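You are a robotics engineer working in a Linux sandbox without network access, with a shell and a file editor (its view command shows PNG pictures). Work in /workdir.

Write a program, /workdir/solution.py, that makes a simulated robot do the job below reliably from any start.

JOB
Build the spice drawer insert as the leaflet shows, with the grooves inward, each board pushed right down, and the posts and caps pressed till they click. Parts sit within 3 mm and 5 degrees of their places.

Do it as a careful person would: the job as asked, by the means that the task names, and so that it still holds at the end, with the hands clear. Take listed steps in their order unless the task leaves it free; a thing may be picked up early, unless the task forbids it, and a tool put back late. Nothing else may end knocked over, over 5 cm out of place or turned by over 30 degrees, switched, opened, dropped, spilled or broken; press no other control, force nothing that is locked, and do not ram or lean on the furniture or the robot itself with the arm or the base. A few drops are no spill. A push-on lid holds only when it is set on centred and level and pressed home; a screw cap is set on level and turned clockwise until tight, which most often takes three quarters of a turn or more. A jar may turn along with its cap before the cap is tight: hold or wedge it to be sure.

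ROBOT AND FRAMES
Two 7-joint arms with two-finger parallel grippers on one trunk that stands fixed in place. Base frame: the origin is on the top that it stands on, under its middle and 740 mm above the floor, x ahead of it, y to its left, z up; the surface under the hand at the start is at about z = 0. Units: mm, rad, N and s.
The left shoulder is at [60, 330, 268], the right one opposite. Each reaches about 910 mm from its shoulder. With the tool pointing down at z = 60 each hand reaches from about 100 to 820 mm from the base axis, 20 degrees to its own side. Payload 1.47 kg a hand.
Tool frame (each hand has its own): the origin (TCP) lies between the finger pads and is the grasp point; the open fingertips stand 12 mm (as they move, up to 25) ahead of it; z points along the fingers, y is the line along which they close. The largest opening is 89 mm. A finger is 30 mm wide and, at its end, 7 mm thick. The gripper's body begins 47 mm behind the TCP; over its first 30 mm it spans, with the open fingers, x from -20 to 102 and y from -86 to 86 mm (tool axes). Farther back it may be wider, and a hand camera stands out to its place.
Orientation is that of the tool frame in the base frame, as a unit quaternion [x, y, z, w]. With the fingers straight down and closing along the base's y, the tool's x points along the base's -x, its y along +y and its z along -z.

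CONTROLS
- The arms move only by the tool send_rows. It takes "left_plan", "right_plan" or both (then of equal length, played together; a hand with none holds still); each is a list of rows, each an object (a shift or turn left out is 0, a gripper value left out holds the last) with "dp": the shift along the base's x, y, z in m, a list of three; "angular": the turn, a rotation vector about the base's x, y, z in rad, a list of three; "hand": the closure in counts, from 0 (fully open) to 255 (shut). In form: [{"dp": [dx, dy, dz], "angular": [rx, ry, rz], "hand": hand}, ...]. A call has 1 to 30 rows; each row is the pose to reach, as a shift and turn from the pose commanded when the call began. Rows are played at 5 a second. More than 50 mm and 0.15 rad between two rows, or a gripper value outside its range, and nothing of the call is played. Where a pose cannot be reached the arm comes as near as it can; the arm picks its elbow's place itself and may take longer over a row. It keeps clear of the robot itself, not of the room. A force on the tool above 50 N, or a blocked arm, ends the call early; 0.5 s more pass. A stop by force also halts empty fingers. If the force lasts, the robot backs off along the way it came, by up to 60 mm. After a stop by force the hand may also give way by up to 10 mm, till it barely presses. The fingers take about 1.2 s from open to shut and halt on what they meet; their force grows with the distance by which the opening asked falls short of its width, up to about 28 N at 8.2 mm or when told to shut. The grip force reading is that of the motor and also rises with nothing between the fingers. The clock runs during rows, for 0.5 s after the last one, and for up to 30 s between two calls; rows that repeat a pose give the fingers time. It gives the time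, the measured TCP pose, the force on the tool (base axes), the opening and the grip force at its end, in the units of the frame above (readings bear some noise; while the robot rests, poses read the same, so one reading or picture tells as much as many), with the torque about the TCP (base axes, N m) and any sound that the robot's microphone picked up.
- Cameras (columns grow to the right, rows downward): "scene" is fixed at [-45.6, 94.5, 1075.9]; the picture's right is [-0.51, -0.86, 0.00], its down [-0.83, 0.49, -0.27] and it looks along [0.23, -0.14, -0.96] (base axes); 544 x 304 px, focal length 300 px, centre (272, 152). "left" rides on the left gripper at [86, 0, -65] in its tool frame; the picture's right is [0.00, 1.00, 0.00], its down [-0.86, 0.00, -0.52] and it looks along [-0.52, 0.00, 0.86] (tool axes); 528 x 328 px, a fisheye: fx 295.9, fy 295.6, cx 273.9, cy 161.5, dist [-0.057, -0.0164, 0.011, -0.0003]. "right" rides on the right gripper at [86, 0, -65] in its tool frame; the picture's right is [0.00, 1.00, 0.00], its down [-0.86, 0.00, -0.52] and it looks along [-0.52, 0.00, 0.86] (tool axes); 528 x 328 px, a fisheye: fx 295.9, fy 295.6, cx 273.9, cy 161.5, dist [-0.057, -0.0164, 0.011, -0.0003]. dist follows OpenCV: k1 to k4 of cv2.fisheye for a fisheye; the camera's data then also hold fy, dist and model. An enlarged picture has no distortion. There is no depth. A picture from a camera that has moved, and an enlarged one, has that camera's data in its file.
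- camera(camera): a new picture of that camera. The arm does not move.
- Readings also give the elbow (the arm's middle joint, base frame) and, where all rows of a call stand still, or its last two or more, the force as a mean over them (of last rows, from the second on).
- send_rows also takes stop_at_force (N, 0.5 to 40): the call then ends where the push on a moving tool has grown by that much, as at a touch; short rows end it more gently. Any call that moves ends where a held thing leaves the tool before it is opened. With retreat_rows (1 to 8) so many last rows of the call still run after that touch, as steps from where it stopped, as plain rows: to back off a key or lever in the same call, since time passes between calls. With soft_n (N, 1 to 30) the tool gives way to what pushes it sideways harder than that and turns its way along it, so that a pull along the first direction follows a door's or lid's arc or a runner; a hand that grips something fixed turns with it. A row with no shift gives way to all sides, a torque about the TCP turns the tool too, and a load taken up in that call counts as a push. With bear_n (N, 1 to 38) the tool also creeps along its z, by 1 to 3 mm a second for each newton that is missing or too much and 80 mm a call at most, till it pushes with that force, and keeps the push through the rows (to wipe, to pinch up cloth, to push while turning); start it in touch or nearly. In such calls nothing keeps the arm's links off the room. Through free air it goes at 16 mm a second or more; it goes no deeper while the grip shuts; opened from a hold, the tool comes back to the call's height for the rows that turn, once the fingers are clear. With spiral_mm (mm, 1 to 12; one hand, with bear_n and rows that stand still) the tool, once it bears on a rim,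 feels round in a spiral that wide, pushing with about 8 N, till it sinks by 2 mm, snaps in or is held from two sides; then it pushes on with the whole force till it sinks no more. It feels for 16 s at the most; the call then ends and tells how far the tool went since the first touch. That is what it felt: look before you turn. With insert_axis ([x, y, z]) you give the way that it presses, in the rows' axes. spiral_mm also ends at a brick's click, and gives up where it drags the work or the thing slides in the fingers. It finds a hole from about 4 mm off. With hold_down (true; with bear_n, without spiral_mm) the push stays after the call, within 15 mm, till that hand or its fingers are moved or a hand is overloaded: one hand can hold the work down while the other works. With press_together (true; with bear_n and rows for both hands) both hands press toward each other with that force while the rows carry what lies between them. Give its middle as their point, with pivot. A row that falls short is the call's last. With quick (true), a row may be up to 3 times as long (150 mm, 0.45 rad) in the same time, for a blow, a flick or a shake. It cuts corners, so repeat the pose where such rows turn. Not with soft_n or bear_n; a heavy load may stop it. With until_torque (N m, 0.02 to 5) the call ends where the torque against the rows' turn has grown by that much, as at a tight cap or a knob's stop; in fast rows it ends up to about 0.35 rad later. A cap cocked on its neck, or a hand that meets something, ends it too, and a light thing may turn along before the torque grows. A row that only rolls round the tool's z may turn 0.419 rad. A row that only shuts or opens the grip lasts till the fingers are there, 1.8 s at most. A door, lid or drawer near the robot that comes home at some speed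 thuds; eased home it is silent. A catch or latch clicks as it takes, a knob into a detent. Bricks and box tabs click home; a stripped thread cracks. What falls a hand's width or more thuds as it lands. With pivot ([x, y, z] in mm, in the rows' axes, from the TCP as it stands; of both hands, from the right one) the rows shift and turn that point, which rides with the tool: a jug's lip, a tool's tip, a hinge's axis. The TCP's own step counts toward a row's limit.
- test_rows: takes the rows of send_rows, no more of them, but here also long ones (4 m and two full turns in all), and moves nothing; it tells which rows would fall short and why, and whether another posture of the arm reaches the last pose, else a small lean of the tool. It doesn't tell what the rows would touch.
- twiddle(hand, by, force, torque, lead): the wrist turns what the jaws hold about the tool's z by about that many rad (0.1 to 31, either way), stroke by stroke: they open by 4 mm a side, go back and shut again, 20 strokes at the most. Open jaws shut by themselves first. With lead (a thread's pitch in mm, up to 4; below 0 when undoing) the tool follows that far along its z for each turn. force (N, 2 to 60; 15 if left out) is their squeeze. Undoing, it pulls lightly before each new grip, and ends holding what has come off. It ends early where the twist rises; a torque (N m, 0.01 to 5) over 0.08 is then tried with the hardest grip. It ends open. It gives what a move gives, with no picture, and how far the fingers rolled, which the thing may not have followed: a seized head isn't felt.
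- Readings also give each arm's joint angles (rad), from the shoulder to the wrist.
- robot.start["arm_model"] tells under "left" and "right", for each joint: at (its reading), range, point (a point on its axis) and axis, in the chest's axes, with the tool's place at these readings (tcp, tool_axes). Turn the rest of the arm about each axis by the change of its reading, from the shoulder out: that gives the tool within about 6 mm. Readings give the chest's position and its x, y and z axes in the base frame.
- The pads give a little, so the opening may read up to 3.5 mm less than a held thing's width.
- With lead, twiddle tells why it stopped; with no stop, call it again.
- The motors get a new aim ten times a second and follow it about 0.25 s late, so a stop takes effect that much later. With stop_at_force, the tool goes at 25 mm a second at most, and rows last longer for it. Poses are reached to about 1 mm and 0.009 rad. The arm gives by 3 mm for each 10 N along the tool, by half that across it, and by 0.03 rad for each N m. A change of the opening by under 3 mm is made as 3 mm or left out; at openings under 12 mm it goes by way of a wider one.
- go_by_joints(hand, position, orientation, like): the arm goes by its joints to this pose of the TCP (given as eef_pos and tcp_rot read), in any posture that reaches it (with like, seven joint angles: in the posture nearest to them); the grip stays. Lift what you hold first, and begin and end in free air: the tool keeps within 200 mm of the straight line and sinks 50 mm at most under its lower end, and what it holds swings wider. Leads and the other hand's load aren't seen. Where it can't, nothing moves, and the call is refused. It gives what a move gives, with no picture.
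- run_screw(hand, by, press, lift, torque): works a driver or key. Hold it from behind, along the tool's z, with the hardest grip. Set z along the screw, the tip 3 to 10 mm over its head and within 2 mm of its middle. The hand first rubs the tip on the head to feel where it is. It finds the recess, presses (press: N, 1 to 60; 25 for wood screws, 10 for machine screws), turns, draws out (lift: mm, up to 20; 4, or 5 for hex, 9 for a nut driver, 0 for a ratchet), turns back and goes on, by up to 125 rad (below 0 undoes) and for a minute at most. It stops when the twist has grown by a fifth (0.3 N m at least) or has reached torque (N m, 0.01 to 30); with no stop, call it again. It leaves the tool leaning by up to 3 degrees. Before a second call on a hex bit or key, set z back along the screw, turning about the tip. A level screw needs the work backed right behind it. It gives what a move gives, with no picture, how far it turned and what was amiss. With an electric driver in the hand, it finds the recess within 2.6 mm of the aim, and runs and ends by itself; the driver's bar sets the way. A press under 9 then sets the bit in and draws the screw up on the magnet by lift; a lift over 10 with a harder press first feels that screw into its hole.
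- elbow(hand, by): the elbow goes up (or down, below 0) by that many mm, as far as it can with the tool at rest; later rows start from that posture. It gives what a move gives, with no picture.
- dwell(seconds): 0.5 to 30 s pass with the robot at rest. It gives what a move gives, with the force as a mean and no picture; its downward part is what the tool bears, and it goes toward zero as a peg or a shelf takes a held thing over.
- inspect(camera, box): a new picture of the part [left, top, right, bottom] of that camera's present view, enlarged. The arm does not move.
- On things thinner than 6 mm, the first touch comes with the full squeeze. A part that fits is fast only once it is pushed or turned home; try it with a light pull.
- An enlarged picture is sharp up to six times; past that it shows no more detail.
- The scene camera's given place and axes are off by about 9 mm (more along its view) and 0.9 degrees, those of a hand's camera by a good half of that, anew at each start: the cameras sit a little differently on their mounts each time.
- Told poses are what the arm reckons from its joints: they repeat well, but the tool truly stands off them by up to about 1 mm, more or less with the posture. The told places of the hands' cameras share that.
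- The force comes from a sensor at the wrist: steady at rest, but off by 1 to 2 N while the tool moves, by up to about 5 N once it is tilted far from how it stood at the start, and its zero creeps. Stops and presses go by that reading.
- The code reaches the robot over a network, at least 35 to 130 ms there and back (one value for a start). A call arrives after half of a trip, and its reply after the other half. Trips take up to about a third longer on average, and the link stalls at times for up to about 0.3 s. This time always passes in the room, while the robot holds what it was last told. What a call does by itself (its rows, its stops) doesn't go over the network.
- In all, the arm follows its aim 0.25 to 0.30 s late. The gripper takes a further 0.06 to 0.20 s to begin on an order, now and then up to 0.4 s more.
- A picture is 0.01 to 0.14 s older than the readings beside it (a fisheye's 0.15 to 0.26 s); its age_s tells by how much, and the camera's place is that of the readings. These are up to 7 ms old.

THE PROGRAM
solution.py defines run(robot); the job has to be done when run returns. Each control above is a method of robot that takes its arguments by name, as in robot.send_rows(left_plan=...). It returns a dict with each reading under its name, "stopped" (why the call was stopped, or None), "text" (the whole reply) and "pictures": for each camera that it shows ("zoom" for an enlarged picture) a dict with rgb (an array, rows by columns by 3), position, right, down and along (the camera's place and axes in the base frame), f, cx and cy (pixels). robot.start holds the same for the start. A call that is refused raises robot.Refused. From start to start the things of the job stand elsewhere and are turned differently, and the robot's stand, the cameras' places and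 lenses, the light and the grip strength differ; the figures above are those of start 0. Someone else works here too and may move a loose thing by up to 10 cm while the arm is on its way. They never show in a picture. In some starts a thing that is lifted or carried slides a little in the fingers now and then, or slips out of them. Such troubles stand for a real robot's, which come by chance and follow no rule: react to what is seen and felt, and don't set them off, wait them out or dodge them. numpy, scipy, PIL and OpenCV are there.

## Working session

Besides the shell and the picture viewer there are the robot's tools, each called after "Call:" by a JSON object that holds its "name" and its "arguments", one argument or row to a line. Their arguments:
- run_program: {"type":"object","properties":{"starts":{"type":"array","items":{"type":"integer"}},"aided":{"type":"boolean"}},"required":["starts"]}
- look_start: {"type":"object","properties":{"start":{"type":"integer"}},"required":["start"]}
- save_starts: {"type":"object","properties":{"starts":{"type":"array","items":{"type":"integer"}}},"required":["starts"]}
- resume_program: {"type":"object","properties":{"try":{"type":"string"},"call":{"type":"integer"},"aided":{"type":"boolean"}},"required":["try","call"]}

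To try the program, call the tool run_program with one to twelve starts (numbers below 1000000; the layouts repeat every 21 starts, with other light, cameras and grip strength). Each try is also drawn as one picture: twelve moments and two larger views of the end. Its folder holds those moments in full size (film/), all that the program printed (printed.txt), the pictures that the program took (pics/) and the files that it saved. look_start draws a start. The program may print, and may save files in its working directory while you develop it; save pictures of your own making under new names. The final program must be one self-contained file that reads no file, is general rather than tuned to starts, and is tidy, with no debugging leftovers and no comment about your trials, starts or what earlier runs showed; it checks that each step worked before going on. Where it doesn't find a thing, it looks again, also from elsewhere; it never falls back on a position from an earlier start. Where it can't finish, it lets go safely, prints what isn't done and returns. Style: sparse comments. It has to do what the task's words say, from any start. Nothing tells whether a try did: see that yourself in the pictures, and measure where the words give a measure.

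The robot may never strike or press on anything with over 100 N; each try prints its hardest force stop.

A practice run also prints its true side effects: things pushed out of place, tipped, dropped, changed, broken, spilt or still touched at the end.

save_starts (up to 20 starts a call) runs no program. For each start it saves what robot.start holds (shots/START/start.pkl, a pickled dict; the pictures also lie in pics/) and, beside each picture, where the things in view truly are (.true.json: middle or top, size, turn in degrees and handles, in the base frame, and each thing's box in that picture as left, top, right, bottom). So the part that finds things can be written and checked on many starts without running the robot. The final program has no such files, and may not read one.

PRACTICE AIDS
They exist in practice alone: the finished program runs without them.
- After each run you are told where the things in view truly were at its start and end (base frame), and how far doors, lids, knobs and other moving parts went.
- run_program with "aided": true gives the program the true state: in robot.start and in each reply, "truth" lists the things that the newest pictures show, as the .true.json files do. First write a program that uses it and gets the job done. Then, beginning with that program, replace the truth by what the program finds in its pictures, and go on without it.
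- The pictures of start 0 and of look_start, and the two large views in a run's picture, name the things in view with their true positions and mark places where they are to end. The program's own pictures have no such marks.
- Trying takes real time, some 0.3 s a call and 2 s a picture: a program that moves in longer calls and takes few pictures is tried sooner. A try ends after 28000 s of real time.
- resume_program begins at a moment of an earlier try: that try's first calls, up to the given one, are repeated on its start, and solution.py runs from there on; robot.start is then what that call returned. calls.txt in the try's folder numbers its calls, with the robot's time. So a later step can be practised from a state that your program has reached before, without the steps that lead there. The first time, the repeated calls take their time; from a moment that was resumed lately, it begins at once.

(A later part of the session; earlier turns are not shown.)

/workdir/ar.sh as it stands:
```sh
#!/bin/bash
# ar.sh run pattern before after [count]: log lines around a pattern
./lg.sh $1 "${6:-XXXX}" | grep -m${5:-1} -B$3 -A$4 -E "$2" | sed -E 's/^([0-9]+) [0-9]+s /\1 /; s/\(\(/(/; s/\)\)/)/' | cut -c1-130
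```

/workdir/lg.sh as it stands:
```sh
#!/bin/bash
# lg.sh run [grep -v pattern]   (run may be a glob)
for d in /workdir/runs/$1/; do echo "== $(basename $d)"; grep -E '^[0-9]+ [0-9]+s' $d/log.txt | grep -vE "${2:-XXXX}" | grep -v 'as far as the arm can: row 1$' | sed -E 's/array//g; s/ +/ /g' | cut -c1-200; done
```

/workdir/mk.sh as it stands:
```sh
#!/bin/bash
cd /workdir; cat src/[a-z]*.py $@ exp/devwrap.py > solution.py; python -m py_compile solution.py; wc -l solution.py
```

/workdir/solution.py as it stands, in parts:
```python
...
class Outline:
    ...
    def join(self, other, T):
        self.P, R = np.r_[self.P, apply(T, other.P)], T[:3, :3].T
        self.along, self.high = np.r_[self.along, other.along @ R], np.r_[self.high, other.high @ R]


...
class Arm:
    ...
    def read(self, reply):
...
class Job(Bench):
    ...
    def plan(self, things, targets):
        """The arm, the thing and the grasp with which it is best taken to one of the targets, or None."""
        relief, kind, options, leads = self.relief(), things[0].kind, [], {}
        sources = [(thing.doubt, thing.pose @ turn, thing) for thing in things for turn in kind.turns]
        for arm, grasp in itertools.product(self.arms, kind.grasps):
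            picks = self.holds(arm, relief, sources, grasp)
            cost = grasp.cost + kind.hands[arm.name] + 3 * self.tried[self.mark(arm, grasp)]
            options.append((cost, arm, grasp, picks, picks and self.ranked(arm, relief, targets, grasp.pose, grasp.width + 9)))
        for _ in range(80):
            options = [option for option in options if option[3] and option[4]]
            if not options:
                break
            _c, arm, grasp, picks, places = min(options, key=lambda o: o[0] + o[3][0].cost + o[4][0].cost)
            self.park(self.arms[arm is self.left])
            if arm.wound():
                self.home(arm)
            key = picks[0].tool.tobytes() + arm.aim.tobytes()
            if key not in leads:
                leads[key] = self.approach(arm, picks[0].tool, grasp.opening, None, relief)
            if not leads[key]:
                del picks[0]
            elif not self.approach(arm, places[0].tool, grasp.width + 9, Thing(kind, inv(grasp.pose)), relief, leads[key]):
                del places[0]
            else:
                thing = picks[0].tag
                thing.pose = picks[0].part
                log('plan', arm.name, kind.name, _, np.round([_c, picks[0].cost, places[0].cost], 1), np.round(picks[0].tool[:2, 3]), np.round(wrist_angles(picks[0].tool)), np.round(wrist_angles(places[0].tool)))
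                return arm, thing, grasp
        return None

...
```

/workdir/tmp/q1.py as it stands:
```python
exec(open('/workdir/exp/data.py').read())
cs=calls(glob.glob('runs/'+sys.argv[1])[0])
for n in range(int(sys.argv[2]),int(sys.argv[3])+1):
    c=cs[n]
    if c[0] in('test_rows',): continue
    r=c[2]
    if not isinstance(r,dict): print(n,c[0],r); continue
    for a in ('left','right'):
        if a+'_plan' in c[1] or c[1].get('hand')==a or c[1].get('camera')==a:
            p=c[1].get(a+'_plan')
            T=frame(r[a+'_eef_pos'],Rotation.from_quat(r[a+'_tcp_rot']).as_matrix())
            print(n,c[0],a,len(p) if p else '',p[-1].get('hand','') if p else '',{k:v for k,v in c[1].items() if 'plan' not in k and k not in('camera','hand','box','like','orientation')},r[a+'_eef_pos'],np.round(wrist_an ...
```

```bash
cd /workdir && cat > fin.py <<'EOF'
# builds the final solution.py from src/ without the log lines
import ast,glob,re,sys
src=''.join(open(f).read() for f in sorted(glob.glob('/workdir/src/[a-z]*.py')))
lines=src.split('\n'); drop=set()
def is_log(n): return isinstance(n,ast.Expr) and isinstance(n.value,ast.Call) and getattr(n.value.func,'id','')=='log'
for node in ast.walk(ast.parse(src)):
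    for field in ('body','orelse','finalbody'):
        body=getattr(node,field,None)
        if not isinstance(body,list): continue
        for n in body:
            if is_log(n): drop|=set(range(n.lineno-1,n.end_lineno))
        if body and all(map(is_log,body)):
            assert field=='orelse' and lines[body[0].lineno-2].strip()=='else:',body[0].lineno
            drop.add(body[0].lineno-2)
out='\n'.join(l for k,l in enumerate(lines) if k not in drop)
out=out.replace('_c, arm, grasp, picks','_, arm, grasp, picks').rstrip('\n')+'\n'
assert not re.search(r'(?<![.\w])log\(|_state|\b_c\b|truth',out)
compile(out,'solution.py','exec')
open(sys.argv[1] if sys.argv[1:] else '/workdir/solution.py','w').write(out); print(out.count('\n'),'lines')
EOF
python fin.py tmp/final.py; python -m pyflakes tmp/final.py 2>&1 | head; python -m pycodestyle --max-line-length=150 tmp/final.py 2>&1 | head; awk 'length>140' tmp/final.py | wc -l; ./mk.sh; timeout 250 python -u exp/smoke.py runs/024_start9 82 | tail -3
```

```text
2193 lines
python3.13: No module named pyflakes
python3.13: No module named pycodestyle
3
2308 solution.py
ok 17 692 calls 10 s
```

Call:
{"name": "run_program", "arguments": {
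  "starts": [20,63,64,65,66,67,68,69,72,73,74,75],
  "aided": false
}}

```text
start 20: the program ran to its end; ended at 1150 s after 1013 calls; force stops 0; side effects: none; picture: runs/065_start20/film.png
truly, at the start (base frame, mm): insert base middle [304.0, -187.0, 6.0], turned -86.0 degrees; long side middle [310.0, 55.0, 28.0], turned 0.0 degrees; short side middle [275.0, -380.0, 28.0], turned 0.0 degrees; long divider middle [310.0, 125.0, 25.0], turned 0.0 degrees; long side middle [310.0, 20.0, 28.0], turned 0.0 degrees; short side middle [275.0, -415.0, 28.0], turned -180.0 degrees; long divider middle [310.0, 90.0, 25.0], turned 0.0 degrees; short divider middle [275.0, -450.0, 25.0], turned 0.0 degrees; short divider middle [275.0, -485.0, 25.0], turned 0.0 degrees; short divider middle [275.0, -520.0, 25.0], turned 0.0 degrees; corner post middle [65.0, 202.0, 11.0], turned -126.0 degrees; post cap middle [84.0, -550.0, 8.0], turned -61.0 degrees; corner post middle [152.0, 267.0, 11.0], turned 174.0 degrees; post cap middle [242.0, -624.0, 8.0], turned 162.0 degrees; corner post middle [235.0, 275.0, 11.0], turned 103.0 degrees; post cap middle [338.0, -588.0, 8.0], turned 118.0 degrees
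truly, at the end (base frame, mm): insert base middle [303.0, -187.0, 6.0], turned -86.0 degrees; long side middle [398.0, -181.0, 40.0], turned -86.0 degrees; short side middle [294.0, -52.0, 40.0], turned 4.0 degrees; long divider middle [335.0, -185.0, 37.0], turned 94.0 degrees; long side middle [207.0, -194.0, 40.0], turned 94.0 degrees; short side middle [312.0, -322.0, 40.0], turned -176.0 degrees; long divider middle [271.0, -190.0, 37.0], turned 94.0 degrees; short divider middle [308.0, -255.0, 37.0], turned 4.0 degrees; short divider middle [303.0, -187.0, 37.0], turned 4.0 degrees; short divider middle [298.0, -120.0, 37.0], turned 4.0 degrees; corner post middle [388.0, -46.0, 39.0], turned -176.0 degrees; post cap middle [217.0, -328.0, 76.0], turned 33.0 degrees; corner post middle [406.0, -316.0, 39.0], turned -86.0 degrees; post cap middle [199.0, -59.0, 76.0], turned -88.0 degrees; corner post middle [217.0, -328.0, 39.0], turned 4.0 degrees; post cap middle [388.0, -46.0, 76.0], turned 151.0 degrees
the insert is built

start 63: the program ran to its end; ended at 1074 s after 1030 calls; force stops 0; side effects: none; picture: runs/065_start63/film.png
truly, at the start (base frame, mm): insert base middle [328.0, -197.0, 6.0], turned -93.0 degrees; long side middle [310.0, 55.0, 28.0], turned 0.0 degrees; short side middle [275.0, -380.0, 28.0], turned 0.0 degrees; long divider middle [310.0, 125.0, 25.0], turned 0.0 degrees; long side middle [310.0, 20.0, 28.0], turned 0.0 degrees; short side middle [275.0, -415.0, 28.0], turned -180.0 degrees; long divider middle [310.0, 90.0, 25.0], turned 0.0 degrees; short divider middle [275.0, -450.0, 25.0], turned 0.0 degrees; short divider middle [275.0, -485.0, 25.0], turned 0.0 degrees; short divider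 middle [275.0, -520.0, 25.0], turned 0.0 degrees; corner post middle [59.0, 183.0, 11.0], turned 180.0 degrees; post cap middle [190.0, -614.0, 8.0], turned 159.0 degrees; corner post middle [190.0, 273.0, 11.0], turned -7.0 degrees; post cap middle [262.0, -566.0, 8.0], turned -88.0 degrees; corner post middle [320.0, 190.0, 39.0], turned -90.0 degrees; post cap middle [316.0, -585.0, 8.0], turned -41.0 degrees
truly, at the end (base frame, mm): insert base middle [326.0, -198.0, 6.0], turned -93.0 degrees; long side middle [422.0, -203.0, 40.0], turned -93.0 degrees; short side middle [332.0, -64.0, 40.0], turned -3.0 degrees; long divider middle [359.0, -201.0, 37.0], turned 88.0 degrees; long side middle [231.0, -195.0, 40.0], turned 87.0 degrees; short side middle [320.0, -333.0, 40.0], turned 177.0 degrees; long divider middle [295.0, -198.0, 37.0], turned 88.0 degrees; short divider middle [323.0, -267.0, 37.0], turned -2.0 degrees; short divider middle [326.0, -199.0, 37.0], turned -3.0 degrees; short divider middle [330.0, -131.0, 37.0], turned -3.0 degrees; corner post middle [427.0, -68.0, 39.0], turned -3.0 degrees; post cap middle [238.0, -59.0, 76.0], turned -19.0 degrees; corner post middle [415.0, -337.0, 39.0], turned -93.0 degrees; post cap middle [427.0, -68.0, 76.0], turned 92.0 degrees; corner post middle [238.0, -59.0, 39.0], turned -93.0 degrees; post cap middle [415.0, -337.0, 76.0], turned -47.0 degrees
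the insert is built

start 64: the program ran to its end; ended at 1246 s after 1041 calls; force stops 0; side effects: none; picture: runs/065_start64/film.png
truly, at the start (base frame, mm): insert base middle [375.0, -179.0, 6.0], turned -81.0 degrees; long side middle [360.0, 55.0, 28.0], turned 0.0 degrees; short side middle [325.0, -380.0, 28.0], turned 0.0 degrees; long divider middle [360.0, 125.0, 25.0], turned 0.0 degrees; long side middle [360.0, 20.0, 28.0], turned 0.0 degrees; short side middle [325.0, -415.0, 28.0], turned -180.0 degrees; long divider middle [360.0, 90.0, 25.0], turned 0.0 degrees; short divider middle [325.0, -450.0, 25.0], turned 0.0 degrees; short divider middle [325.0, -485.0, 25.0], turned 0.0 degrees; short divider middle [325.0, -520.0, 25.0], turned 0.0 degrees; corner post middle [200.0, 238.0, 11.0], turned 173.0 degrees; post cap middle [305.0, -577.0, 8.0], turned 36.0 degrees; corner post middle [304.0, 312.0, 11.0], turned 80.0 degrees; post cap middle [227.0, -694.0, 8.0], turned 43.0 degrees; corner post middle [399.0, 252.0, 11.0], turned -155.0 degrees; post cap middle [533.0, -611.0, 8.0], turned -35.0 degrees
truly, at the end (base frame, mm): insert base middle [376.0, -180.0, 6.0], turned -80.0 degrees; long side middle [470.0, -164.0, 40.0], turned -81.0 degrees; short side middle [353.0, -47.0, 40.0], turned 10.0 degrees; long divider middle [407.0, -174.0, 37.0], turned 100.0 degrees; long side middle [282.0, -195.0, 40.0], turned 100.0 degrees; short side middle [398.0, -313.0, 40.0], turned -170.0 degrees; long divider middle [344.0, -185.0, 37.0], turned 100.0 degrees; short divider middle [375.0, -180.0, 37.0], turned 10.0 degrees; short divider middle [364.0, -113.0, 37.0], turned 10.0 degrees; short divider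 middle [386.0, -246.0, 37.0], turned 10.0 degrees; corner post middle [492.0, -297.0, 39.0], turned 10.0 degrees; post cap middle [492.0, -297.0, 76.0], turned 61.0 degrees; corner post middle [305.0, -329.0, 39.0], turned 10.0 degrees; post cap middle [447.0, -31.0, 76.0], turned 83.0 degrees; corner post middle [260.0, -63.0, 39.0], turned 99.0 degrees; post cap middle [305.0, -329.0, 76.0], turned -41.0 degrees
setback: a post met something above its seat
setback: a post slipped out of the fingers
the insert is built

start 65: the program ran to its end; ended at 975 s after 882 calls; force stops 0; side effects: none; picture: runs/065_start65/film.png
truly, at the start (base frame, mm): insert base middle [277.0, -169.0, 6.0], turned -99.0 degrees; long side middle [310.0, 55.0, 28.0], turned 0.0 degrees; short side middle [275.0, -380.0, 28.0], turned 0.0 degrees; long divider middle [310.0, 125.0, 25.0], turned 0.0 degrees; long side middle [310.0, 20.0, 28.0], turned 0.0 degrees; short side middle [275.0, -415.0, 28.0], turned -180.0 degrees; long divider middle [310.0, 90.0, 25.0], turned 0.0 degrees; short divider middle [275.0, -450.0, 25.0], turned 0.0 degrees; short divider middle [275.0, -485.0, 25.0], turned 0.0 degrees; short divider middle [275.0, -520.0, 25.0], turned 0.0 degrees; corner post middle [200.0, 190.0, 39.0], turned -90.0 degrees; post cap middle [103.0, -533.0, 8.0], turned 144.0 degrees; corner post middle [229.0, 276.0, 11.0], turned 129.0 degrees; post cap middle [172.0, -586.0, 8.0], turned 84.0 degrees; corner post middle [460.0, 263.0, 11.0], turned -34.0 degrees; post cap middle [463.0, -539.0, 8.0], turned 101.0 degrees
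truly, at the end (base frame, mm): insert base middle [314.0, -175.0, 6.0], turned -99.0 degrees; long side middle [408.0, -189.0, 40.0], turned -99.0 degrees; short side middle [335.0, -41.0, 40.0], turned -9.0 degrees; long divider middle [346.0, -179.0, 37.0], turned 81.0 degrees; long side middle [220.0, -160.0, 40.0], turned 81.0 degrees; short side middle [294.0, -308.0, 40.0], turned 171.0 degrees; long divider middle [283.0, -169.0, 37.0], turned 81.0 degrees; short divider middle [304.0, -241.0, 37.0], turned -9.0 degrees; short divider middle [314.0, -175.0, 37.0], turned -9.0 degrees; short divider middle [324.0, -107.0, 37.0], turned -9.0 degrees; corner post middle [241.0, -27.0, 39.0], turned -9.0 degrees; post cap middle [200.0, -294.0, 76.0], turned -105.0 degrees; corner post middle [200.0, -294.0, 39.0], turned -9.0 degrees; post cap middle [241.0, -27.0, 76.0], turned -166.0 degrees; corner post middle [428.0, -55.0, 39.0], turned -8.0 degrees; post cap middle [428.0, -55.0, 76.0], turned -146.0 degrees
the insert is built

start 66: the program ran to its end; ended at 1193 s after 1051 calls; force stops 0; side effects: none; picture: runs/065_start66/film.png
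truly, at the start (base frame, mm): insert base middle [275.0, -188.0, 6.0], turned -83.0 degrees; long side middle [310.0, 55.0, 28.0], turned 0.0 degrees; short side middle [275.0, -380.0, 28.0], turned 0.0 degrees; long divider middle [310.0, 125.0, 25.0], turned 0.0 degrees; long side middle [310.0, 20.0, 28.0], turned 0.0 degrees; short side middle [275.0, -415.0, 28.0], turned -180.0 degrees; long divider middle [310.0, 90.0, 25.0], turned 0.0 degrees; short divider middle [275.0, -450.0, 25.0], turned 0.0 degrees; short divider middle [275.0, -485.0, 25.0], turned 0.0 degrees; short divider middle [275.0, -520.0, 25.0], turned 0.0 degrees; corner post middle [93.0, 194.0, 11.0], turned -72.0 degrees; post cap middle [175.0, -584.0, 8.0], turned -77.0 degrees; corner post middle [231.0, 284.0, 11.0], turned 142.0 degrees; post cap middle [94.0, -547.0, 8.0], turned 45.0 degrees; corner post middle [332.0, 321.0, 11.0], turned 14.0 degrees; post cap middle [379.0, -578.0, 8.0], turned -124.0 degrees
truly, at the end (base frame, mm): insert base middle [273.0, -193.0, 6.0], turned -82.0 degrees; long side middle [367.0, -180.0, 40.0], turned -82.0 degrees; short side middle [254.0, -59.0, 40.0], turned 8.0 degrees; long divider middle [305.0, -189.0, 37.0], turned 98.0 degrees; long side middle [178.0, -206.0, 40.0], turned 98.0 degrees; short side middle [292.0, -327.0, 40.0], turned -172.0 degrees; long divider middle [241.0, -197.0, 37.0], turned 98.0 degrees; short divider middle [282.0, -260.0, 37.0], turned 8.0 degrees; short divider middle [273.0, -193.0, 37.0], turned 8.0 degrees; short divider middle [263.0, -126.0, 37.0], turned 8.0 degrees; corner post middle [348.0, -46.0, 39.0], turned 98.0 degrees; post cap middle [160.0, -72.0, 76.0], turned 37.0 degrees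; corner post middle [385.0, -314.0, 39.0], turned -172.0 degrees; post cap middle [197.0, -339.0, 76.0], turned 128.0 degrees; corner post middle [160.0, -72.0, 39.0], turned -82.0 degrees; post cap middle [385.0, -314.0, 76.0], turned -119.0 degrees
setback: stopped in row 7 (right hand): the arm was blocked (arm near the robot's body); the commanded pose is now the measured one
the insert is built

start 67: the program ran to its end; ended at 1208 s after 1048 calls; force stops 0; side effects: none; picture: runs/065_start67/film.png
truly, at the start (base frame, mm): insert base middle [290.0, -166.0, 6.0], turned -95.0 degrees; long side middle [310.0, 55.0, 28.0], turned 0.0 degrees; short side middle [275.0, -380.0, 28.0], turned 0.0 degrees; long divider middle [310.0, 125.0, 25.0], turned 0.0 degrees; long side middle [310.0, 20.0, 28.0], turned 0.0 degrees; short side middle [275.0, -415.0, 28.0], turned -180.0 degrees; long divider middle [310.0, 90.0, 25.0], turned 0.0 degrees; short divider middle [275.0, -450.0, 25.0], turned 0.0 degrees; short divider middle [275.0, -485.0, 25.0], turned 0.0 degrees; short divider middle [275.0, -520.0, 25.0], turned 0.0 degrees; corner post middle [18.0, 159.0, 11.0], turned 77.0 degrees; corner post middle [156.0, 278.0, 11.0], turned -117.0 degrees; post cap middle [157.0, -612.0, 8.0], turned -8.0 degrees; corner post middle [309.0, 255.0, 11.0], turned -97.0 degrees; post cap middle [298.0, -697.0, 8.0], turned 79.0 degrees; corner post middle [407.0, 254.0, 11.0], turned 56.0 degrees
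truly, at the end (base frame, mm): insert base middle [291.0, -168.0, 6.0], turned -94.0 degrees; long side middle [386.0, -175.0, 40.0], turned -95.0 degrees; short side middle [301.0, -33.0, 40.0], turned -4.0 degrees; long divider middle [323.0, -170.0, 37.0], turned 86.0 degrees; long side middle [196.0, -160.0, 40.0], turned 86.0 degrees; short side middle [281.0, -303.0, 40.0], turned 175.0 degrees; long divider middle [259.0, -165.0, 37.0], turned 86.0 degrees; short divider middle [286.0, -235.0, 37.0], turned -4.0 degrees; short divider middle [291.0, -168.0, 37.0], turned -4.0 degrees; short divider middle [296.0, -100.0, 37.0], turned -4.0 degrees; corner post middle [375.0, -310.0, 39.0], turned 86.0 degrees; post cap middle [207.0, -26.0, 76.0], turned -157.0 degrees; corner post middle [396.0, -41.0, 39.0], turned 86.0 degrees; post cap middle [375.0, -310.0, 76.0], turned 89.0 degrees; corner post middle [207.0, -26.0, 39.0], turned 175.0 degrees; post cap middle [396.0, -41.0, 76.0], turned 117.0 degrees
setback: a post is not where it was
the insert is built

start 68: the program ran to its end; ended at 1238 s after 1050 calls; force stops 0; side effects: none; picture: runs/065_start68/film.png
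truly, at the start (base frame, mm): insert base middle [309.0, -169.0, 6.0], turned -98.0 degrees; long side middle [310.0, 55.0, 28.0], turned 0.0 degrees; short side middle [275.0, -380.0, 28.0], turned 0.0 degrees; long divider middle [310.0, 125.0, 25.0], turned 0.0 degrees; long side middle [310.0, 20.0, 28.0], turned 0.0 degrees; short side middle [275.0, -415.0, 28.0], turned -180.0 degrees; long divider middle [310.0, 90.0, 25.0], turned 0.0 degrees; short divider middle [275.0, -450.0, 25.0], turned 0.0 degrees; short divider middle [275.0, -485.0, 25.0], turned 0.0 degrees; short divider middle [275.0, -520.0, 25.0], turned 0.0 degrees; corner post middle [145.0, 54.0, 11.0], turned -113.0 degrees; post cap middle [64.0, -638.0, 8.0], turned -94.0 degrees; corner post middle [199.0, 260.0, 11.0], turned -78.0 degrees; post cap middle [171.0, -554.0, 8.0], turned 78.0 degrees; corner post middle [338.0, 267.0, 11.0], turned -98.0 degrees; post cap middle [252.0, -636.0, 8.0], turned -17.0 degrees
truly, at the end (base frame, mm): insert base middle [311.0, -173.0, 6.0], turned -98.0 degrees; long side middle [406.0, -186.0, 40.0], turned -98.0 degrees; short side middle [329.0, -39.0, 40.0], turned -8.0 degrees; long divider middle [344.0, -178.0, 37.0], turned 82.0 degrees; long side middle [217.0, -161.0, 40.0], turned 82.0 degrees; short side middle [293.0, -307.0, 40.0], turned 172.0 degrees; long divider middle [280.0, -169.0, 37.0], turned 82.0 degrees; short divider middle [303.0, -241.0, 37.0], turned -8.0 degrees; short divider middle [311.0, -174.0, 37.0], turned -8.0 degrees; short divider middle [321.0, -106.0, 37.0], turned -8.0 degrees; corner post middle [424.0, -53.0, 39.0], turned 82.0 degrees; post cap middle [236.0, -27.0, 76.0], turned 62.0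 degrees; corner post middle [387.0, -320.0, 39.0], turned 172.0 degrees; post cap middle [424.0, -53.0, 76.0], turned 115.0 degrees; corner post middle [236.0, -27.0, 39.0], turned 172.0 degrees; post cap middle [387.0, -320.0, 76.0], turned 76.0 degrees
setback: the fingers did not close on a cap
the insert is built

start 69: the program ran to its end; ended at 1244 s after 1230 calls; force stops 0; side effects: none; picture: runs/065_start69/film.png
truly, at the start (base frame, mm): insert base middle [296.0, -187.0, 6.0], turned -95.0 degrees; long side middle [360.0, 55.0, 28.0], turned 0.0 degrees; short side middle [325.0, -380.0, 28.0], turned 0.0 degrees; long divider middle [360.0, 125.0, 25.0], turned 0.0 degrees; long side middle [360.0, 20.0, 28.0], turned 0.0 degrees; short side middle [325.0, -415.0, 28.0], turned -180.0 degrees; long divider middle [360.0, 90.0, 25.0], turned 0.0 degrees; short divider middle [325.0, -450.0, 25.0], turned 0.0 degrees; short divider middle [325.0, -485.0, 25.0], turned 0.0 degrees; short divider middle [325.0, -520.0, 25.0], turned 0.0 degrees; corner post middle [155.0, 180.0, 11.0], turned -33.0 degrees; post cap middle [129.0, -649.0, 8.0], turned -48.0 degrees; corner post middle [211.0, 285.0, 11.0], turned 31.0 degrees; post cap middle [208.0, -595.0, 8.0], turned 101.0 degrees; corner post middle [314.0, 271.0, 11.0], turned 67.0 degrees; post cap middle [464.0, -565.0, 8.0], turned -118.0 degrees
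truly, at the end (base frame, mm): insert base middle [296.0, -189.0, 6.0], turned -94.0 degrees; long side middle [391.0, -195.0, 40.0], turned -94.0 degrees; short side middle [307.0, -54.0, 40.0], turned -4.0 degrees; long divider middle [328.0, -190.0, 37.0], turned 85.0 degrees; long side middle [201.0, -180.0, 40.0], turned 86.0 degrees; short side middle [285.0, -323.0, 40.0], turned 175.0 degrees; long divider middle [264.0, -185.0, 37.0], turned 85.0 degrees; short divider middle [296.0, -188.0, 37.0], turned -4.0 degrees; short divider middle [302.0, -120.0, 37.0], turned -4.0 degrees; short divider middle [290.0, -255.0, 37.0], turned -4.0 degrees; corner post middle [380.0, -331.0, 39.0], turned -95.0 degrees; post cap middle [212.0, -47.0, 76.0], turned 99.0 degrees; corner post middle [402.0, -61.0, 39.0], turned 86.0 degrees; post cap middle [191.0, -316.0, 76.0], turned 113.0 degrees; corner post middle [212.0, -47.0, 39.0], turned 86.0 degrees; post cap middle [402.0, -61.0, 76.0], turned -78.0 degrees
setback: a short side slipped out of the fingers
setback: no short side can be taken
the insert is built

start 72: the program ran to its end; ended at 1133 s after 987 calls; force stops 0; side effects: none; picture: runs/065_start72/film.png
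truly, at the start (base frame, mm): insert base middle [316.0, -186.0, 6.0], turned 105.0 degrees; long side middle [310.0, 55.0, 28.0], turned 0.0 degrees; short side middle [275.0, -380.0, 28.0], turned 0.0 degrees; long divider middle [310.0, 125.0, 25.0], turned 0.0 degrees; long side middle [310.0, 20.0, 28.0], turned 0.0 degrees; short side middle [275.0, -415.0, 28.0], turned -180.0 degrees; long divider middle [310.0, 90.0, 25.0], turned 0.0 degrees; short divider middle [275.0, -450.0, 25.0], turned 0.0 degrees; short divider middle [275.0, -485.0, 25.0], turned 0.0 degrees; short divider middle [275.0, -520.0, 25.0], turned 0.0 degrees; corner post middle [71.0, 114.0, 11.0], turned -120.0 degrees; post cap middle [290.0, -656.0, 8.0], turned -126.0 degrees; corner post middle [140.0, 248.0, 11.0], turned 32.0 degrees; post cap middle [125.0, -465.0, 8.0], turned -124.0 degrees; corner post middle [268.0, 271.0, 11.0], turned 175.0 degrees; post cap middle [401.0, -490.0, 8.0], turned -79.0 degrees
truly, at the end (base frame, mm): insert base middle [317.0, -188.0, 6.0], turned 105.0 degrees; long side middle [409.0, -163.0, 40.0], turned -75.0 degrees; short side middle [281.0, -58.0, 40.0], turned 15.0 degrees; long divider middle [349.0, -180.0, 37.0], turned 105.0 degrees; long side middle [226.0, -214.0, 40.0], turned 105.0 degrees; short side middle [353.0, -319.0, 40.0], turned -165.0 degrees; long divider middle [287.0, -197.0, 37.0], turned 105.0 degrees; short divider middle [336.0, -254.0, 37.0], turned 16.0 degrees; short divider middle [317.0, -188.0, 37.0], turned 16.0 degrees; short divider middle [299.0, -123.0, 37.0], turned 15.0 degrees; corner post middle [445.0, -293.0, 39.0], turned 15.0 degrees; post cap middle [445.0, -293.0, 76.0],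 turned 9.0 degrees; corner post middle [373.0, -33.0, 39.0], turned -75.0 degrees; post cap middle [373.0, -33.0, 76.0], turned 10.0 degrees; corner post middle [190.0, -83.0, 39.0], turned -165.0 degrees; post cap middle [261.0, -343.0, 76.0], turned -62.0 degrees
the insert is built

start 73: the program ran to its end; ended at 1151 s after 1041 calls; force stops 0; side effects: none; picture: runs/065_start73/film.png
truly, at the start (base frame, mm): insert base middle [282.0, -166.0, 6.0], turned -93.0 degrees; long side middle [310.0, 55.0, 28.0], turned 0.0 degrees; short side middle [275.0, -380.0, 28.0], turned 0.0 degrees; long divider middle [310.0, 125.0, 25.0], turned 0.0 degrees; long side middle [310.0, 20.0, 28.0], turned 0.0 degrees; short side middle [275.0, -415.0, 28.0], turned -180.0 degrees; long divider middle [310.0, 90.0, 25.0], turned 0.0 degrees; short divider middle [275.0, -450.0, 25.0], turned 0.0 degrees; short divider middle [275.0, -485.0, 25.0], turned 0.0 degrees; short divider middle [275.0, -520.0, 25.0], turned 0.0 degrees; corner post middle [124.0, 203.0, 11.0], turned -170.0 degrees; post cap middle [66.0, -607.0, 8.0], turned 87.0 degrees; corner post middle [260.0, 190.0, 39.0], turned -90.0 degrees; post cap middle [266.0, -575.0, 8.0], turned 89.0 degrees; corner post middle [321.0, 245.0, 11.0], turned 180.0 degrees; post cap middle [425.0, -461.0, 8.0], turned -80.0 degrees
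truly, at the end (base frame, mm): insert base middle [314.0, -172.0, 6.0], turned -7.0 degrees; long side middle [324.0, -78.0, 40.0], turned -7.0 degrees; short side middle [180.0, -157.0, 40.0], turned 83.0 degrees; long divider middle [319.0, -140.0, 37.0], turned 173.0 degrees; long side middle [303.0, -267.0, 40.0], turned 173.0 degrees; short side middle [448.0, -188.0, 40.0], turned -97.0 degrees; long divider middle [311.0, -204.0, 37.0], turned 173.0 degrees; short divider middle [275.0, -450.0, 25.0], turned 0.0 degrees; short divider middle [307.0, -169.0, 88.0], turned 87.0 degrees; short divider middle [275.0, -520.0, 25.0], turned 0.0 degrees; corner post middle [459.0, -94.0, 39.0], turned -7.0 degrees; post cap middle [66.0, -607.0, 8.0], turned 87.0 degrees; corner post middle [169.0, -251.0, 39.0], turned 84.0 degrees; post cap middle [266.0, -575.0, 8.0], turned 89.0 degrees; corner post middle [437.0, -282.0, 39.0], turned 83.0 degrees; post cap middle [425.0, -461.0, 8.0], turned -80.0 degrees
setback: a short divider stuck on its way down
setback: no short divider can be taken
setback: no short divider can be taken
setback: no short divider can be taken
setback: no short divider can be taken
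setback: no short divider can be taken
gave up: no short divider can be taken
not fitted: 3 x short divider, 4 x cap

start 74: the program ran to its end; ended at 977 s after 921 calls; force stops 0; side effects: none; picture: runs/065_start74/film.png
truly, at the start (base frame, mm): insert base middle [330.0, -167.0, 6.0], turned -90.0 degrees; long side middle [310.0, 55.0, 28.0], turned 0.0 degrees; short side middle [275.0, -380.0, 28.0], turned 0.0 degrees; long divider middle [310.0, 125.0, 25.0], turned 0.0 degrees; long side middle [310.0, 20.0, 28.0], turned 0.0 degrees; short side middle [275.0, -415.0, 28.0], turned -180.0 degrees; long divider middle [310.0, 90.0, 25.0], turned 0.0 degrees; short divider middle [275.0, -450.0, 25.0], turned 0.0 degrees; short divider middle [275.0, -485.0, 25.0], turned 0.0 degrees; short divider middle [275.0, -520.0, 25.0], turned 0.0 degrees; corner post middle [182.0, 328.0, 11.0], turned 103.0 degrees; corner post middle [260.0, 190.0, 39.0], turned -90.0 degrees; post cap middle [153.0, -578.0, 8.0], turned 47.0 degrees; corner post middle [347.0, 292.0, 11.0], turned 158.0 degrees; post cap middle [327.0, -600.0, 8.0], turned -4.0 degrees; corner post middle [528.0, 196.0, 11.0], turned 38.0 degrees
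truly, at the end (base frame, mm): insert base middle [330.0, -169.0, 6.0], turned -90.0 degrees; long side middle [426.0, -168.0, 40.0], turned -90.0 degrees; short side middle [330.0, -33.0, 40.0], turned 0.0 degrees; long divider middle [362.0, -168.0, 37.0], turned 90.0 degrees; long side middle [235.0, -168.0, 40.0], turned 90.0 degrees; short side middle [330.0, -304.0, 40.0], turned 180.0 degrees; long divider middle [298.0, -168.0, 37.0], turned 90.0 degrees; short divider middle [330.0, -236.0, 37.0], turned 0.0 degrees; short divider middle [331.0, -169.0, 37.0], turned 0.0 degrees; short divider middle [331.0, -101.0, 37.0], turned 0.0 degrees; corner post middle [425.0, -304.0, 39.0], turned 90.0 degrees; post cap middle [235.0, -304.0, 76.0], turned -34.0 degrees; corner post middle [236.0, -34.0, 39.0], turned -90.0 degrees; post cap middle [236.0, -34.0, 76.0], turned 152.0 degrees; corner post middle [235.0, -304.0, 39.0], turned 90.0 degrees; post cap middle [426.0, -34.0, 76.0], turned 115.0 degrees
setback: there is no clear way
the insert is built

start 75: the program ran to its end; ended at 1210 s after 1069 calls; force stops 0; side effects: none; picture: runs/065_start75/film.png
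truly, at the start (base frame, mm): insert base middle [292.0, -177.0, 6.0], turned -104.0 degrees; long side middle [360.0, 55.0, 28.0], turned 0.0 degrees; short side middle [325.0, -380.0, 28.0], turned 0.0 degrees; long divider middle [360.0, 125.0, 25.0], turned 0.0 degrees; long side middle [360.0, 20.0, 28.0], turned 0.0 degrees; short side middle [325.0, -415.0, 28.0], turned -180.0 degrees; long divider middle [360.0, 90.0, 25.0], turned 0.0 degrees; short divider middle [325.0, -450.0, 25.0], turned 0.0 degrees; short divider middle [325.0, -485.0, 25.0], turned 0.0 degrees; short divider middle [325.0, -520.0, 25.0], turned 0.0 degrees; corner post middle [175.0, 250.0, 11.0], turned 27.0 degrees; post cap middle [253.0, -636.0, 8.0], turned -73.0 degrees; corner post middle [310.0, 190.0, 39.0], turned -90.0 degrees; post cap middle [413.0, -680.0, 8.0], turned 82.0 degrees; corner post middle [299.0, 291.0, 11.0], turned -71.0 degrees; post cap middle [515.0, -584.0, 8.0], turned 178.0 degrees
truly, at the end (base frame, mm): insert base middle [328.0, -188.0, 6.0], turned -103.0 degrees; long side middle [421.0, -209.0, 40.0], turned -103.0 degrees; short side middle [359.0, -56.0, 40.0], turned -13.0 degrees; long divider middle [360.0, -195.0, 37.0], turned 77.0 degrees; long side middle [235.0, -166.0, 40.0], turned 77.0 degrees; short side middle [297.0, -319.0, 40.0], turned 167.0 degrees; long divider middle [297.0, -180.0, 37.0], turned 77.0 degrees; short divider middle [329.0, -187.0, 37.0], turned -13.0 degrees; short divider middle [343.0, -121.0, 37.0], turned -13.0 degrees; short divider middle [313.0, -254.0, 37.0], turned -13.0 degrees; corner post middle [451.0, -78.0, 39.0], turned 167.0 degrees; post cap middle [205.0, -297.0, 76.0],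 turned -56.0 degrees; corner post middle [266.0, -34.0, 39.0], turned -103.0 degrees; post cap middle [451.0, -78.0, 76.0], turned 109.0 degrees; corner post middle [390.0, -341.0, 39.0], turned 77.0 degrees; post cap middle [390.0, -341.0, 76.0], turned 163.0 degrees
setback: a post is not where it was
the insert is built
```

```bash
cd /workdir; cp -r src tmp/src_065; ./ar.sh 065_start73 SETBACK 45 12 1
```

```text
727 track [0.23 0.3 0. ] 0.1 0.77
727 in hand [-0.64 0.01 -0. ] [ 0. -0. 0.05]
727 align [-0.29 1.16 0.48] [3.23 3.85 3.32]
736 probe 1 [ -1.2 0. 0. 6. -12. ]
740 abut [ 3.6 0. 0. 6. -12. ] [ 2.4 0.01 -0.1 ]
746 probe -1 [1.2 0. 0. 6. 0. ]
748 lower -0.5 [0.5 0.6 4.1] [-0.12 0.22 0. ] False
749 press 63.9 [-0.4 -1.4 7.7] False [0.1 0. ]
750 press 63.9 [-2.2 -3.2 13.3] False [0.1 0. ]
753 STEP 10 short divider
758 plan right short divider 0 [2. 0.5 0.5] [ 274. -486.] [-180. -0. -0.] [177. -0. -0.]
767 grip short divider 5 4.9 [-0.74 -0.07 -0.57] [1.2 0.5 0.6]
773 track [-0.48 0.35 0. ] -0.17 0.92
773 in hand [-0. 0.02 -0. ] [-0. -0. -0.55]
773 align [ -1.11 0.88 -24.99] [ 0.85 -2.55 -1.57]
777 track [-0.01 0.19 0. ] 0.01 0.71
777 in hand [ 0. 0.01 -0. ] [ 0. -0. 0.05]
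777 align [-0.01 0.94 -0.11] [ 1.18 -2.88 -1.66]
780 track [ 0.25 -0.46 0. ] 0.05 0.79
780 in hand [ 0. 0.01 -0. ] [-0. 0. -0.38]
780 align [-0.45 -0.05 0.38] [ 0.79 -2.95 -1.06]
788 probe 1 [ -1.2 0. 0. 6. -12. ]
791 abut [ 2.4 0. 0. 6. -12. ] [ 2.56 -1.18 -0.6 ]
797 probe -1 [0. 0. 0. 6. 0.]
799 lower 37.2 [-0.8 0. -3.4] [-0.08 0. -0.03] False
800 hop [1.2 0. ]
801 lower 38.8 [1. 0.6 0.4] [-0.05 0.23 0. ] False
802 hop [-1.2 0. ]
803 lower 36.0 [-0.3 0.6 -1.2] [-0.05 -0.01 0.01] False
804 hop [0. 1.2]
805 lower 36.0 [ 0.3 0.8 -1.5] [ 0.02 0.11 -0.02] False
806 hop [ 0. -1.2]
807 lower 36.7 [ 0.2 0.1 -0.9] [ 0. 0.12 -0.07] False
808 hop [2.4 0. ]
809 lower 36.0 [-0.4 -0.7 -0.9] [-0.05 0.04 -0.03] False
810 hop [-2.4 0. ]
811 lower 36.6 [ 0.5 0. -3. ] [-0.02 0.22 -0.07] False
812 hop [1.2 1.2]
813 lower 36.0 [-0.1 -0.8 -1.5] [-0.02 0.28 0. ] False
814 hop [-1.2 -1.2]
815 lower 36.7 [ 0.1 -0.6 -0.7] [-0.1 0.16 -0.08] False
816 hop [ 1.2 -1.2]
817 lower 36.9 [1.1 0.1 0.1] [-0.02 0.34 0.01] False
818 hop [-1.2 1.2]
819 lower 36.8 [ 1.4 -1. -2.6] [-0.06 0.37 0.03] False
819 SETBACK a short divider stuck on its way down
820 STEP 10 short divider
824 lower 60.4 [1.2 0. 0.4] [-0.01 0.19 0. ] False
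825 press 115.7 [1.1 0. 0.5] False [-1.1 -1.3]
826 press 114.7 [ 0.9 -0.1 2.9] False [0.4 0.8]
827 press 114.7 [0.9 0.3 5.4] False [0.4 0.4]
828 press 114.7 [-1. -0.3 8.5] False [0.7 0.8]
829 press 114.7 [-2.1 -0.9 12.6] False [0.9 0.9]
830 press 114.4 [-1.4 -2.6 14.5] False [0.9 1.4]
830 levelled 50.9
843 plan right short divider 1 [3. 2.8 2.3] [ 269. -451.] [ 0. 15. 0.] [ 0. 15. 0.]
877 plan right short divider 6 [6. 2.3 1.8] [ 272. -521.] [ 0. 30. -0.] [ 0. 30. -0.]
879 plan right short divider 0 [ 0. -1.9 0.1] [ 307. -162.] [-93. -0. -0.] [-93. -0. -0.]
```

View /workdir/runs/065_start73/film.png

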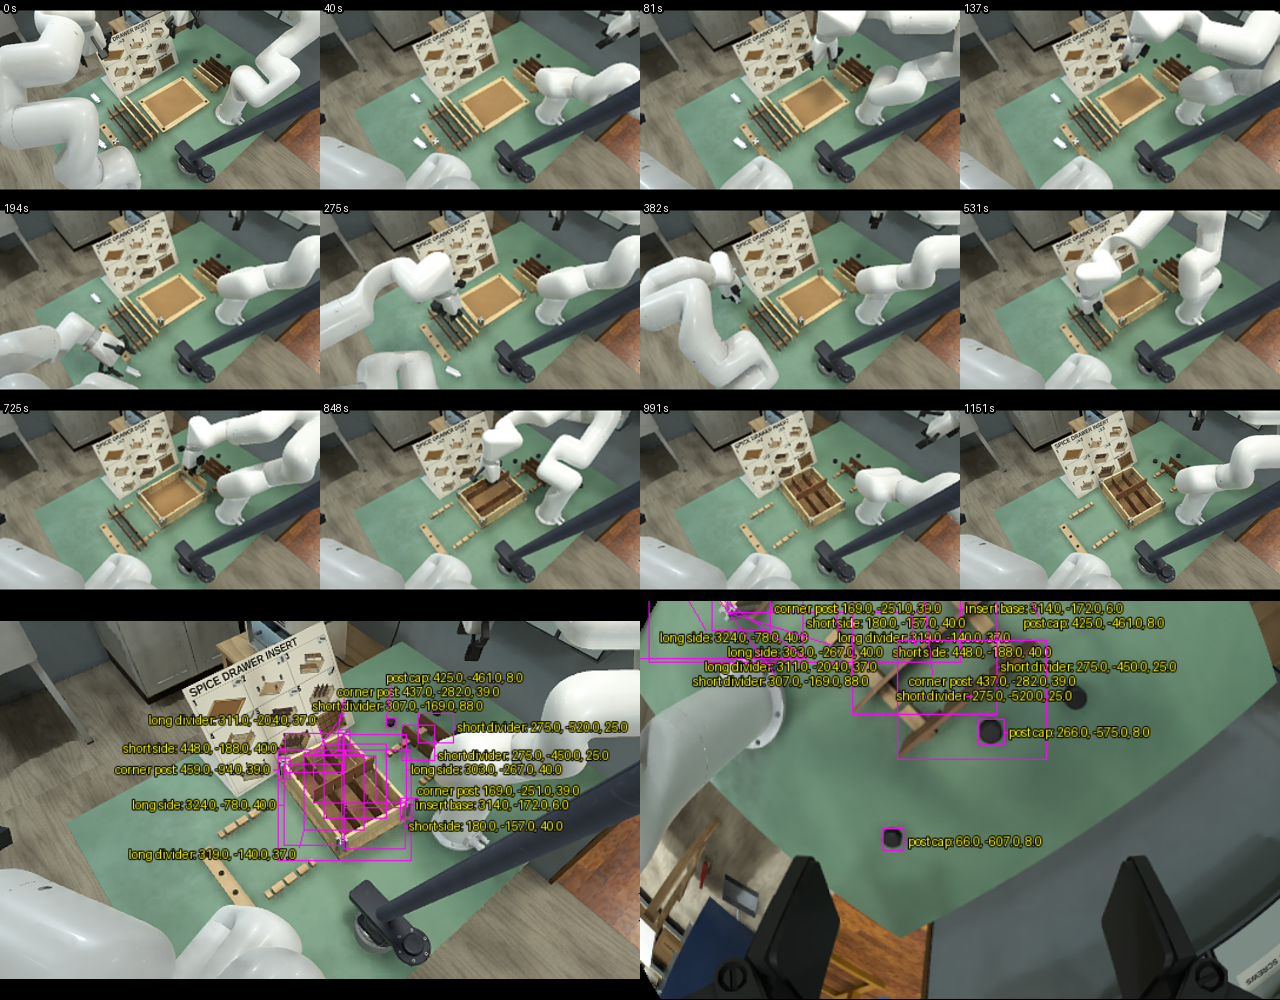

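```bash
cd /workdir && python tmp/q1.py runs/065_start73 780 835 2>&1 | cut -c1-230; ./lg.sh 065_start73 | awk '$1>=640 && $1<=752'
```

```text
Traceback (most recent call last):
  File "/workdir/tmp/q1.py", line 2, in <module>
    cs=calls(glob.glob('runs/'+sys.argv[1])[0])
             ~~~~~~~~~~~~~~~~~~~~~~~~~~~~~~^^^
IndexError: list index out of range
640 736s probe -1 [3.2 1. 1. 8.4 0. ]
642 740s lower 2.1 [ 0.5 -0.6 -0.3] [-0.02 0.08 0.16] False
643 740s press 70.2 [-2. 0.1 3.4] False [0.5 0.2]
644 741s press 69.9 [-3.6 -0.3 6.4] False [0.6 0.2]
645 742s press 69.5 [-1.6 -0.2 6.6] False [0.9 0.2]
646 743s press 69.4 [-2.4 -0.4 7.7] False [0.9 0.2]
647 744s press 68.2 [ 2.3 -0.1 7.1] False [0.6 0.3]
648 744s press 68.1 [-4.5 -0.6 13.9] False [0.7 0.3]
651 748s STEP 8 long divider
653 748s plan right long divider 0 [0. 0.6 0.1] [308. 88.] [-180. -0. -0.] [-93. -0. -0.]
662 760s grip long divider 5 4.9 [-0.45 0.46 0.31] [0.7 0.1 0.8]
668 766s track [ 1.29 -0.21 0. ] 0.15 0.84
668 766s in hand [ 0.49 -0.06 -0. ] [-0. -0. 0.89]
668 766s align [ 1.21 -1.11 -25.2 ] [ 0.08 -1.72 6.35]
672 770s track [ 0. -0.13 0. ] 0.11 0.79
672 770s in hand [-0. -0.01 -0. ] [-0. -0. -0.05]
672 770s align [-0.08 -0.5 -0.01] [ 0.12 -2.11 8.02]
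675 772s track [ 0.35 -0.21 0. ] -0.02 0.68
675 772s in hand [ 0.02 0.01 -0. ] [ 0. 0. -0.07]
675 772s align [ 0.01 -0.38 -0.01] [ 0.17 -2. -1.13]
683 780s probe 1 [ -1.2 0. 0. 6. -12. ]
687 784s abut [ 3.6 0. 0. 6. -12. ] [ 3.71 -0.15 -1.2 ]
693 790s probe -1 [1.2 0. 0. 6. 0. ]
695 793s lower -0.1 [-0.4 -0.8 5.1] [-0.08 0.14 -0.05] False
696 794s press 64.2 [-1.8 -2.4 10.7] False [0. 0.]
697 795s press 64.2 [-1.3 -0.6 12.4] False [0. 0.]
700 799s STEP 9 long divider
705 806s plan right long divider 0 [0. 0.7 0.1] [308. 123.] [-180. -0. -0.] [-93. -0. -0.]
714 818s grip long divider 5 4.9 [0.28 0.5 0.04] [0.8 0.2 0.9]
720 824s track [-0.55 0.18 0. ] -0.06 0.8
720 824s in hand [-0.01 -0.12 -0. ] [-0. -0. 1.5]
720 824s align [ -0.63 0.25 -25.03] [3.3 4.1 2.37]
724 828s track [-0.15 -0.24 0. ] -0.0 0.74
724 828s in hand [ 0.65 0.02 -0. ] [ 0. 0. -0.23]
724 828s align [-0.45 -1.25 0.19] [3.15 3.95 1.69]
727 830s track [0.23 0.3 0. ] 0.1 0.77
727 830s in hand [-0.64 0.01 -0. ] [ 0. -0. 0.05]
727 830s align [-0.29 1.16 0.48] [3.23 3.85 3.32]
736 838s probe 1 [ -1.2 0. 0. 6. -12. ]
740 842s abut [ 3.6 0. 0. 6. -12. ] [ 2.4 0.01 -0.1 ]
746 848s probe -1 [1.2 0. 0. 6. 0. ]
748 852s lower -0.5 [0.5 0.6 4.1] [-0.12 0.22 0. ] False
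749 853s press 63.9 [-0.4 -1.4 7.7] False [0.1 0. ]
750 854s press 63.9 [-2.2 -3.2 13.3] False [0.1 0. ]
```

```bash
cd /workdir && grep -h -E ' (hop|lower) ' runs/0{49,62,65}_*/log.txt | grep -B1 ' hop ' | grep lower | awk '{print int($4+0.5)}' | sort -n | uniq -c; for d in runs/0{49,62,65}_*; do n=$(grep -c ' hop ' $d/log.txt); [ $n -gt 0 ] && echo "$d $n: $(grep -E ' (hop|lower|STEP) ' $d/log.txt | awk '$3=="STEP"{s=$4} $3=="lower"{h=$4} $3=="hop"{printf "%s:%s ",s,h}')"; done
```

```text
      5 21
      6 22
      1 24
      1 26
     25 27
      6 28
      1 29
      1 34
      4 35
      9 36
      6 37
      1 38
      1 39
      4 47
      2 49
runs/049_start49 40: 5:27.4 5:27.3 5:27.0 5:27.5 5:27.0 5:27.3 5:26.9 5:27.0 5:26.6 5:26.8 5:27.5 5:27.3 5:27.2 5:27.4 5:27.1 5:27.3 5:26.7 5:27.0 5:26.7 5:26.8 5:27.6 5:27.5 5:29.3 5:27.3 5:27.3 5:27.7 5:28.4 5:27.2 5:26.9 5:26.9 5:21.9 5:21.6 5:21.6 5:21.6 5:21.6 5:21.4 5:21.2 5:21.2 5:20.9 5:20.7 
runs/049_start58 3: 10:27.2 10:27.1 10:26.4 
runs/062_start70 8: 4:48.6 4:48.7 11:47.1 11:47.3 11:47.2 11:47.0 11:35.5 11:21.7 
runs/062_start79 10: 8:36.7 8:36.0 8:35.4 8:35.6 8:35.6 8:35.4 8:35.8 8:35.2 8:34.8 8:34.1 
runs/065_start63 1: 10:38.2 
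runs/065_start73 10: 10:37.2 10:38.8 10:36.0 10:36.0 10:36.7 10:36.0 10:36.6 10:36.0 10:36.7 10:36.9 
runs/065_start75 1: 10:24.0 
```

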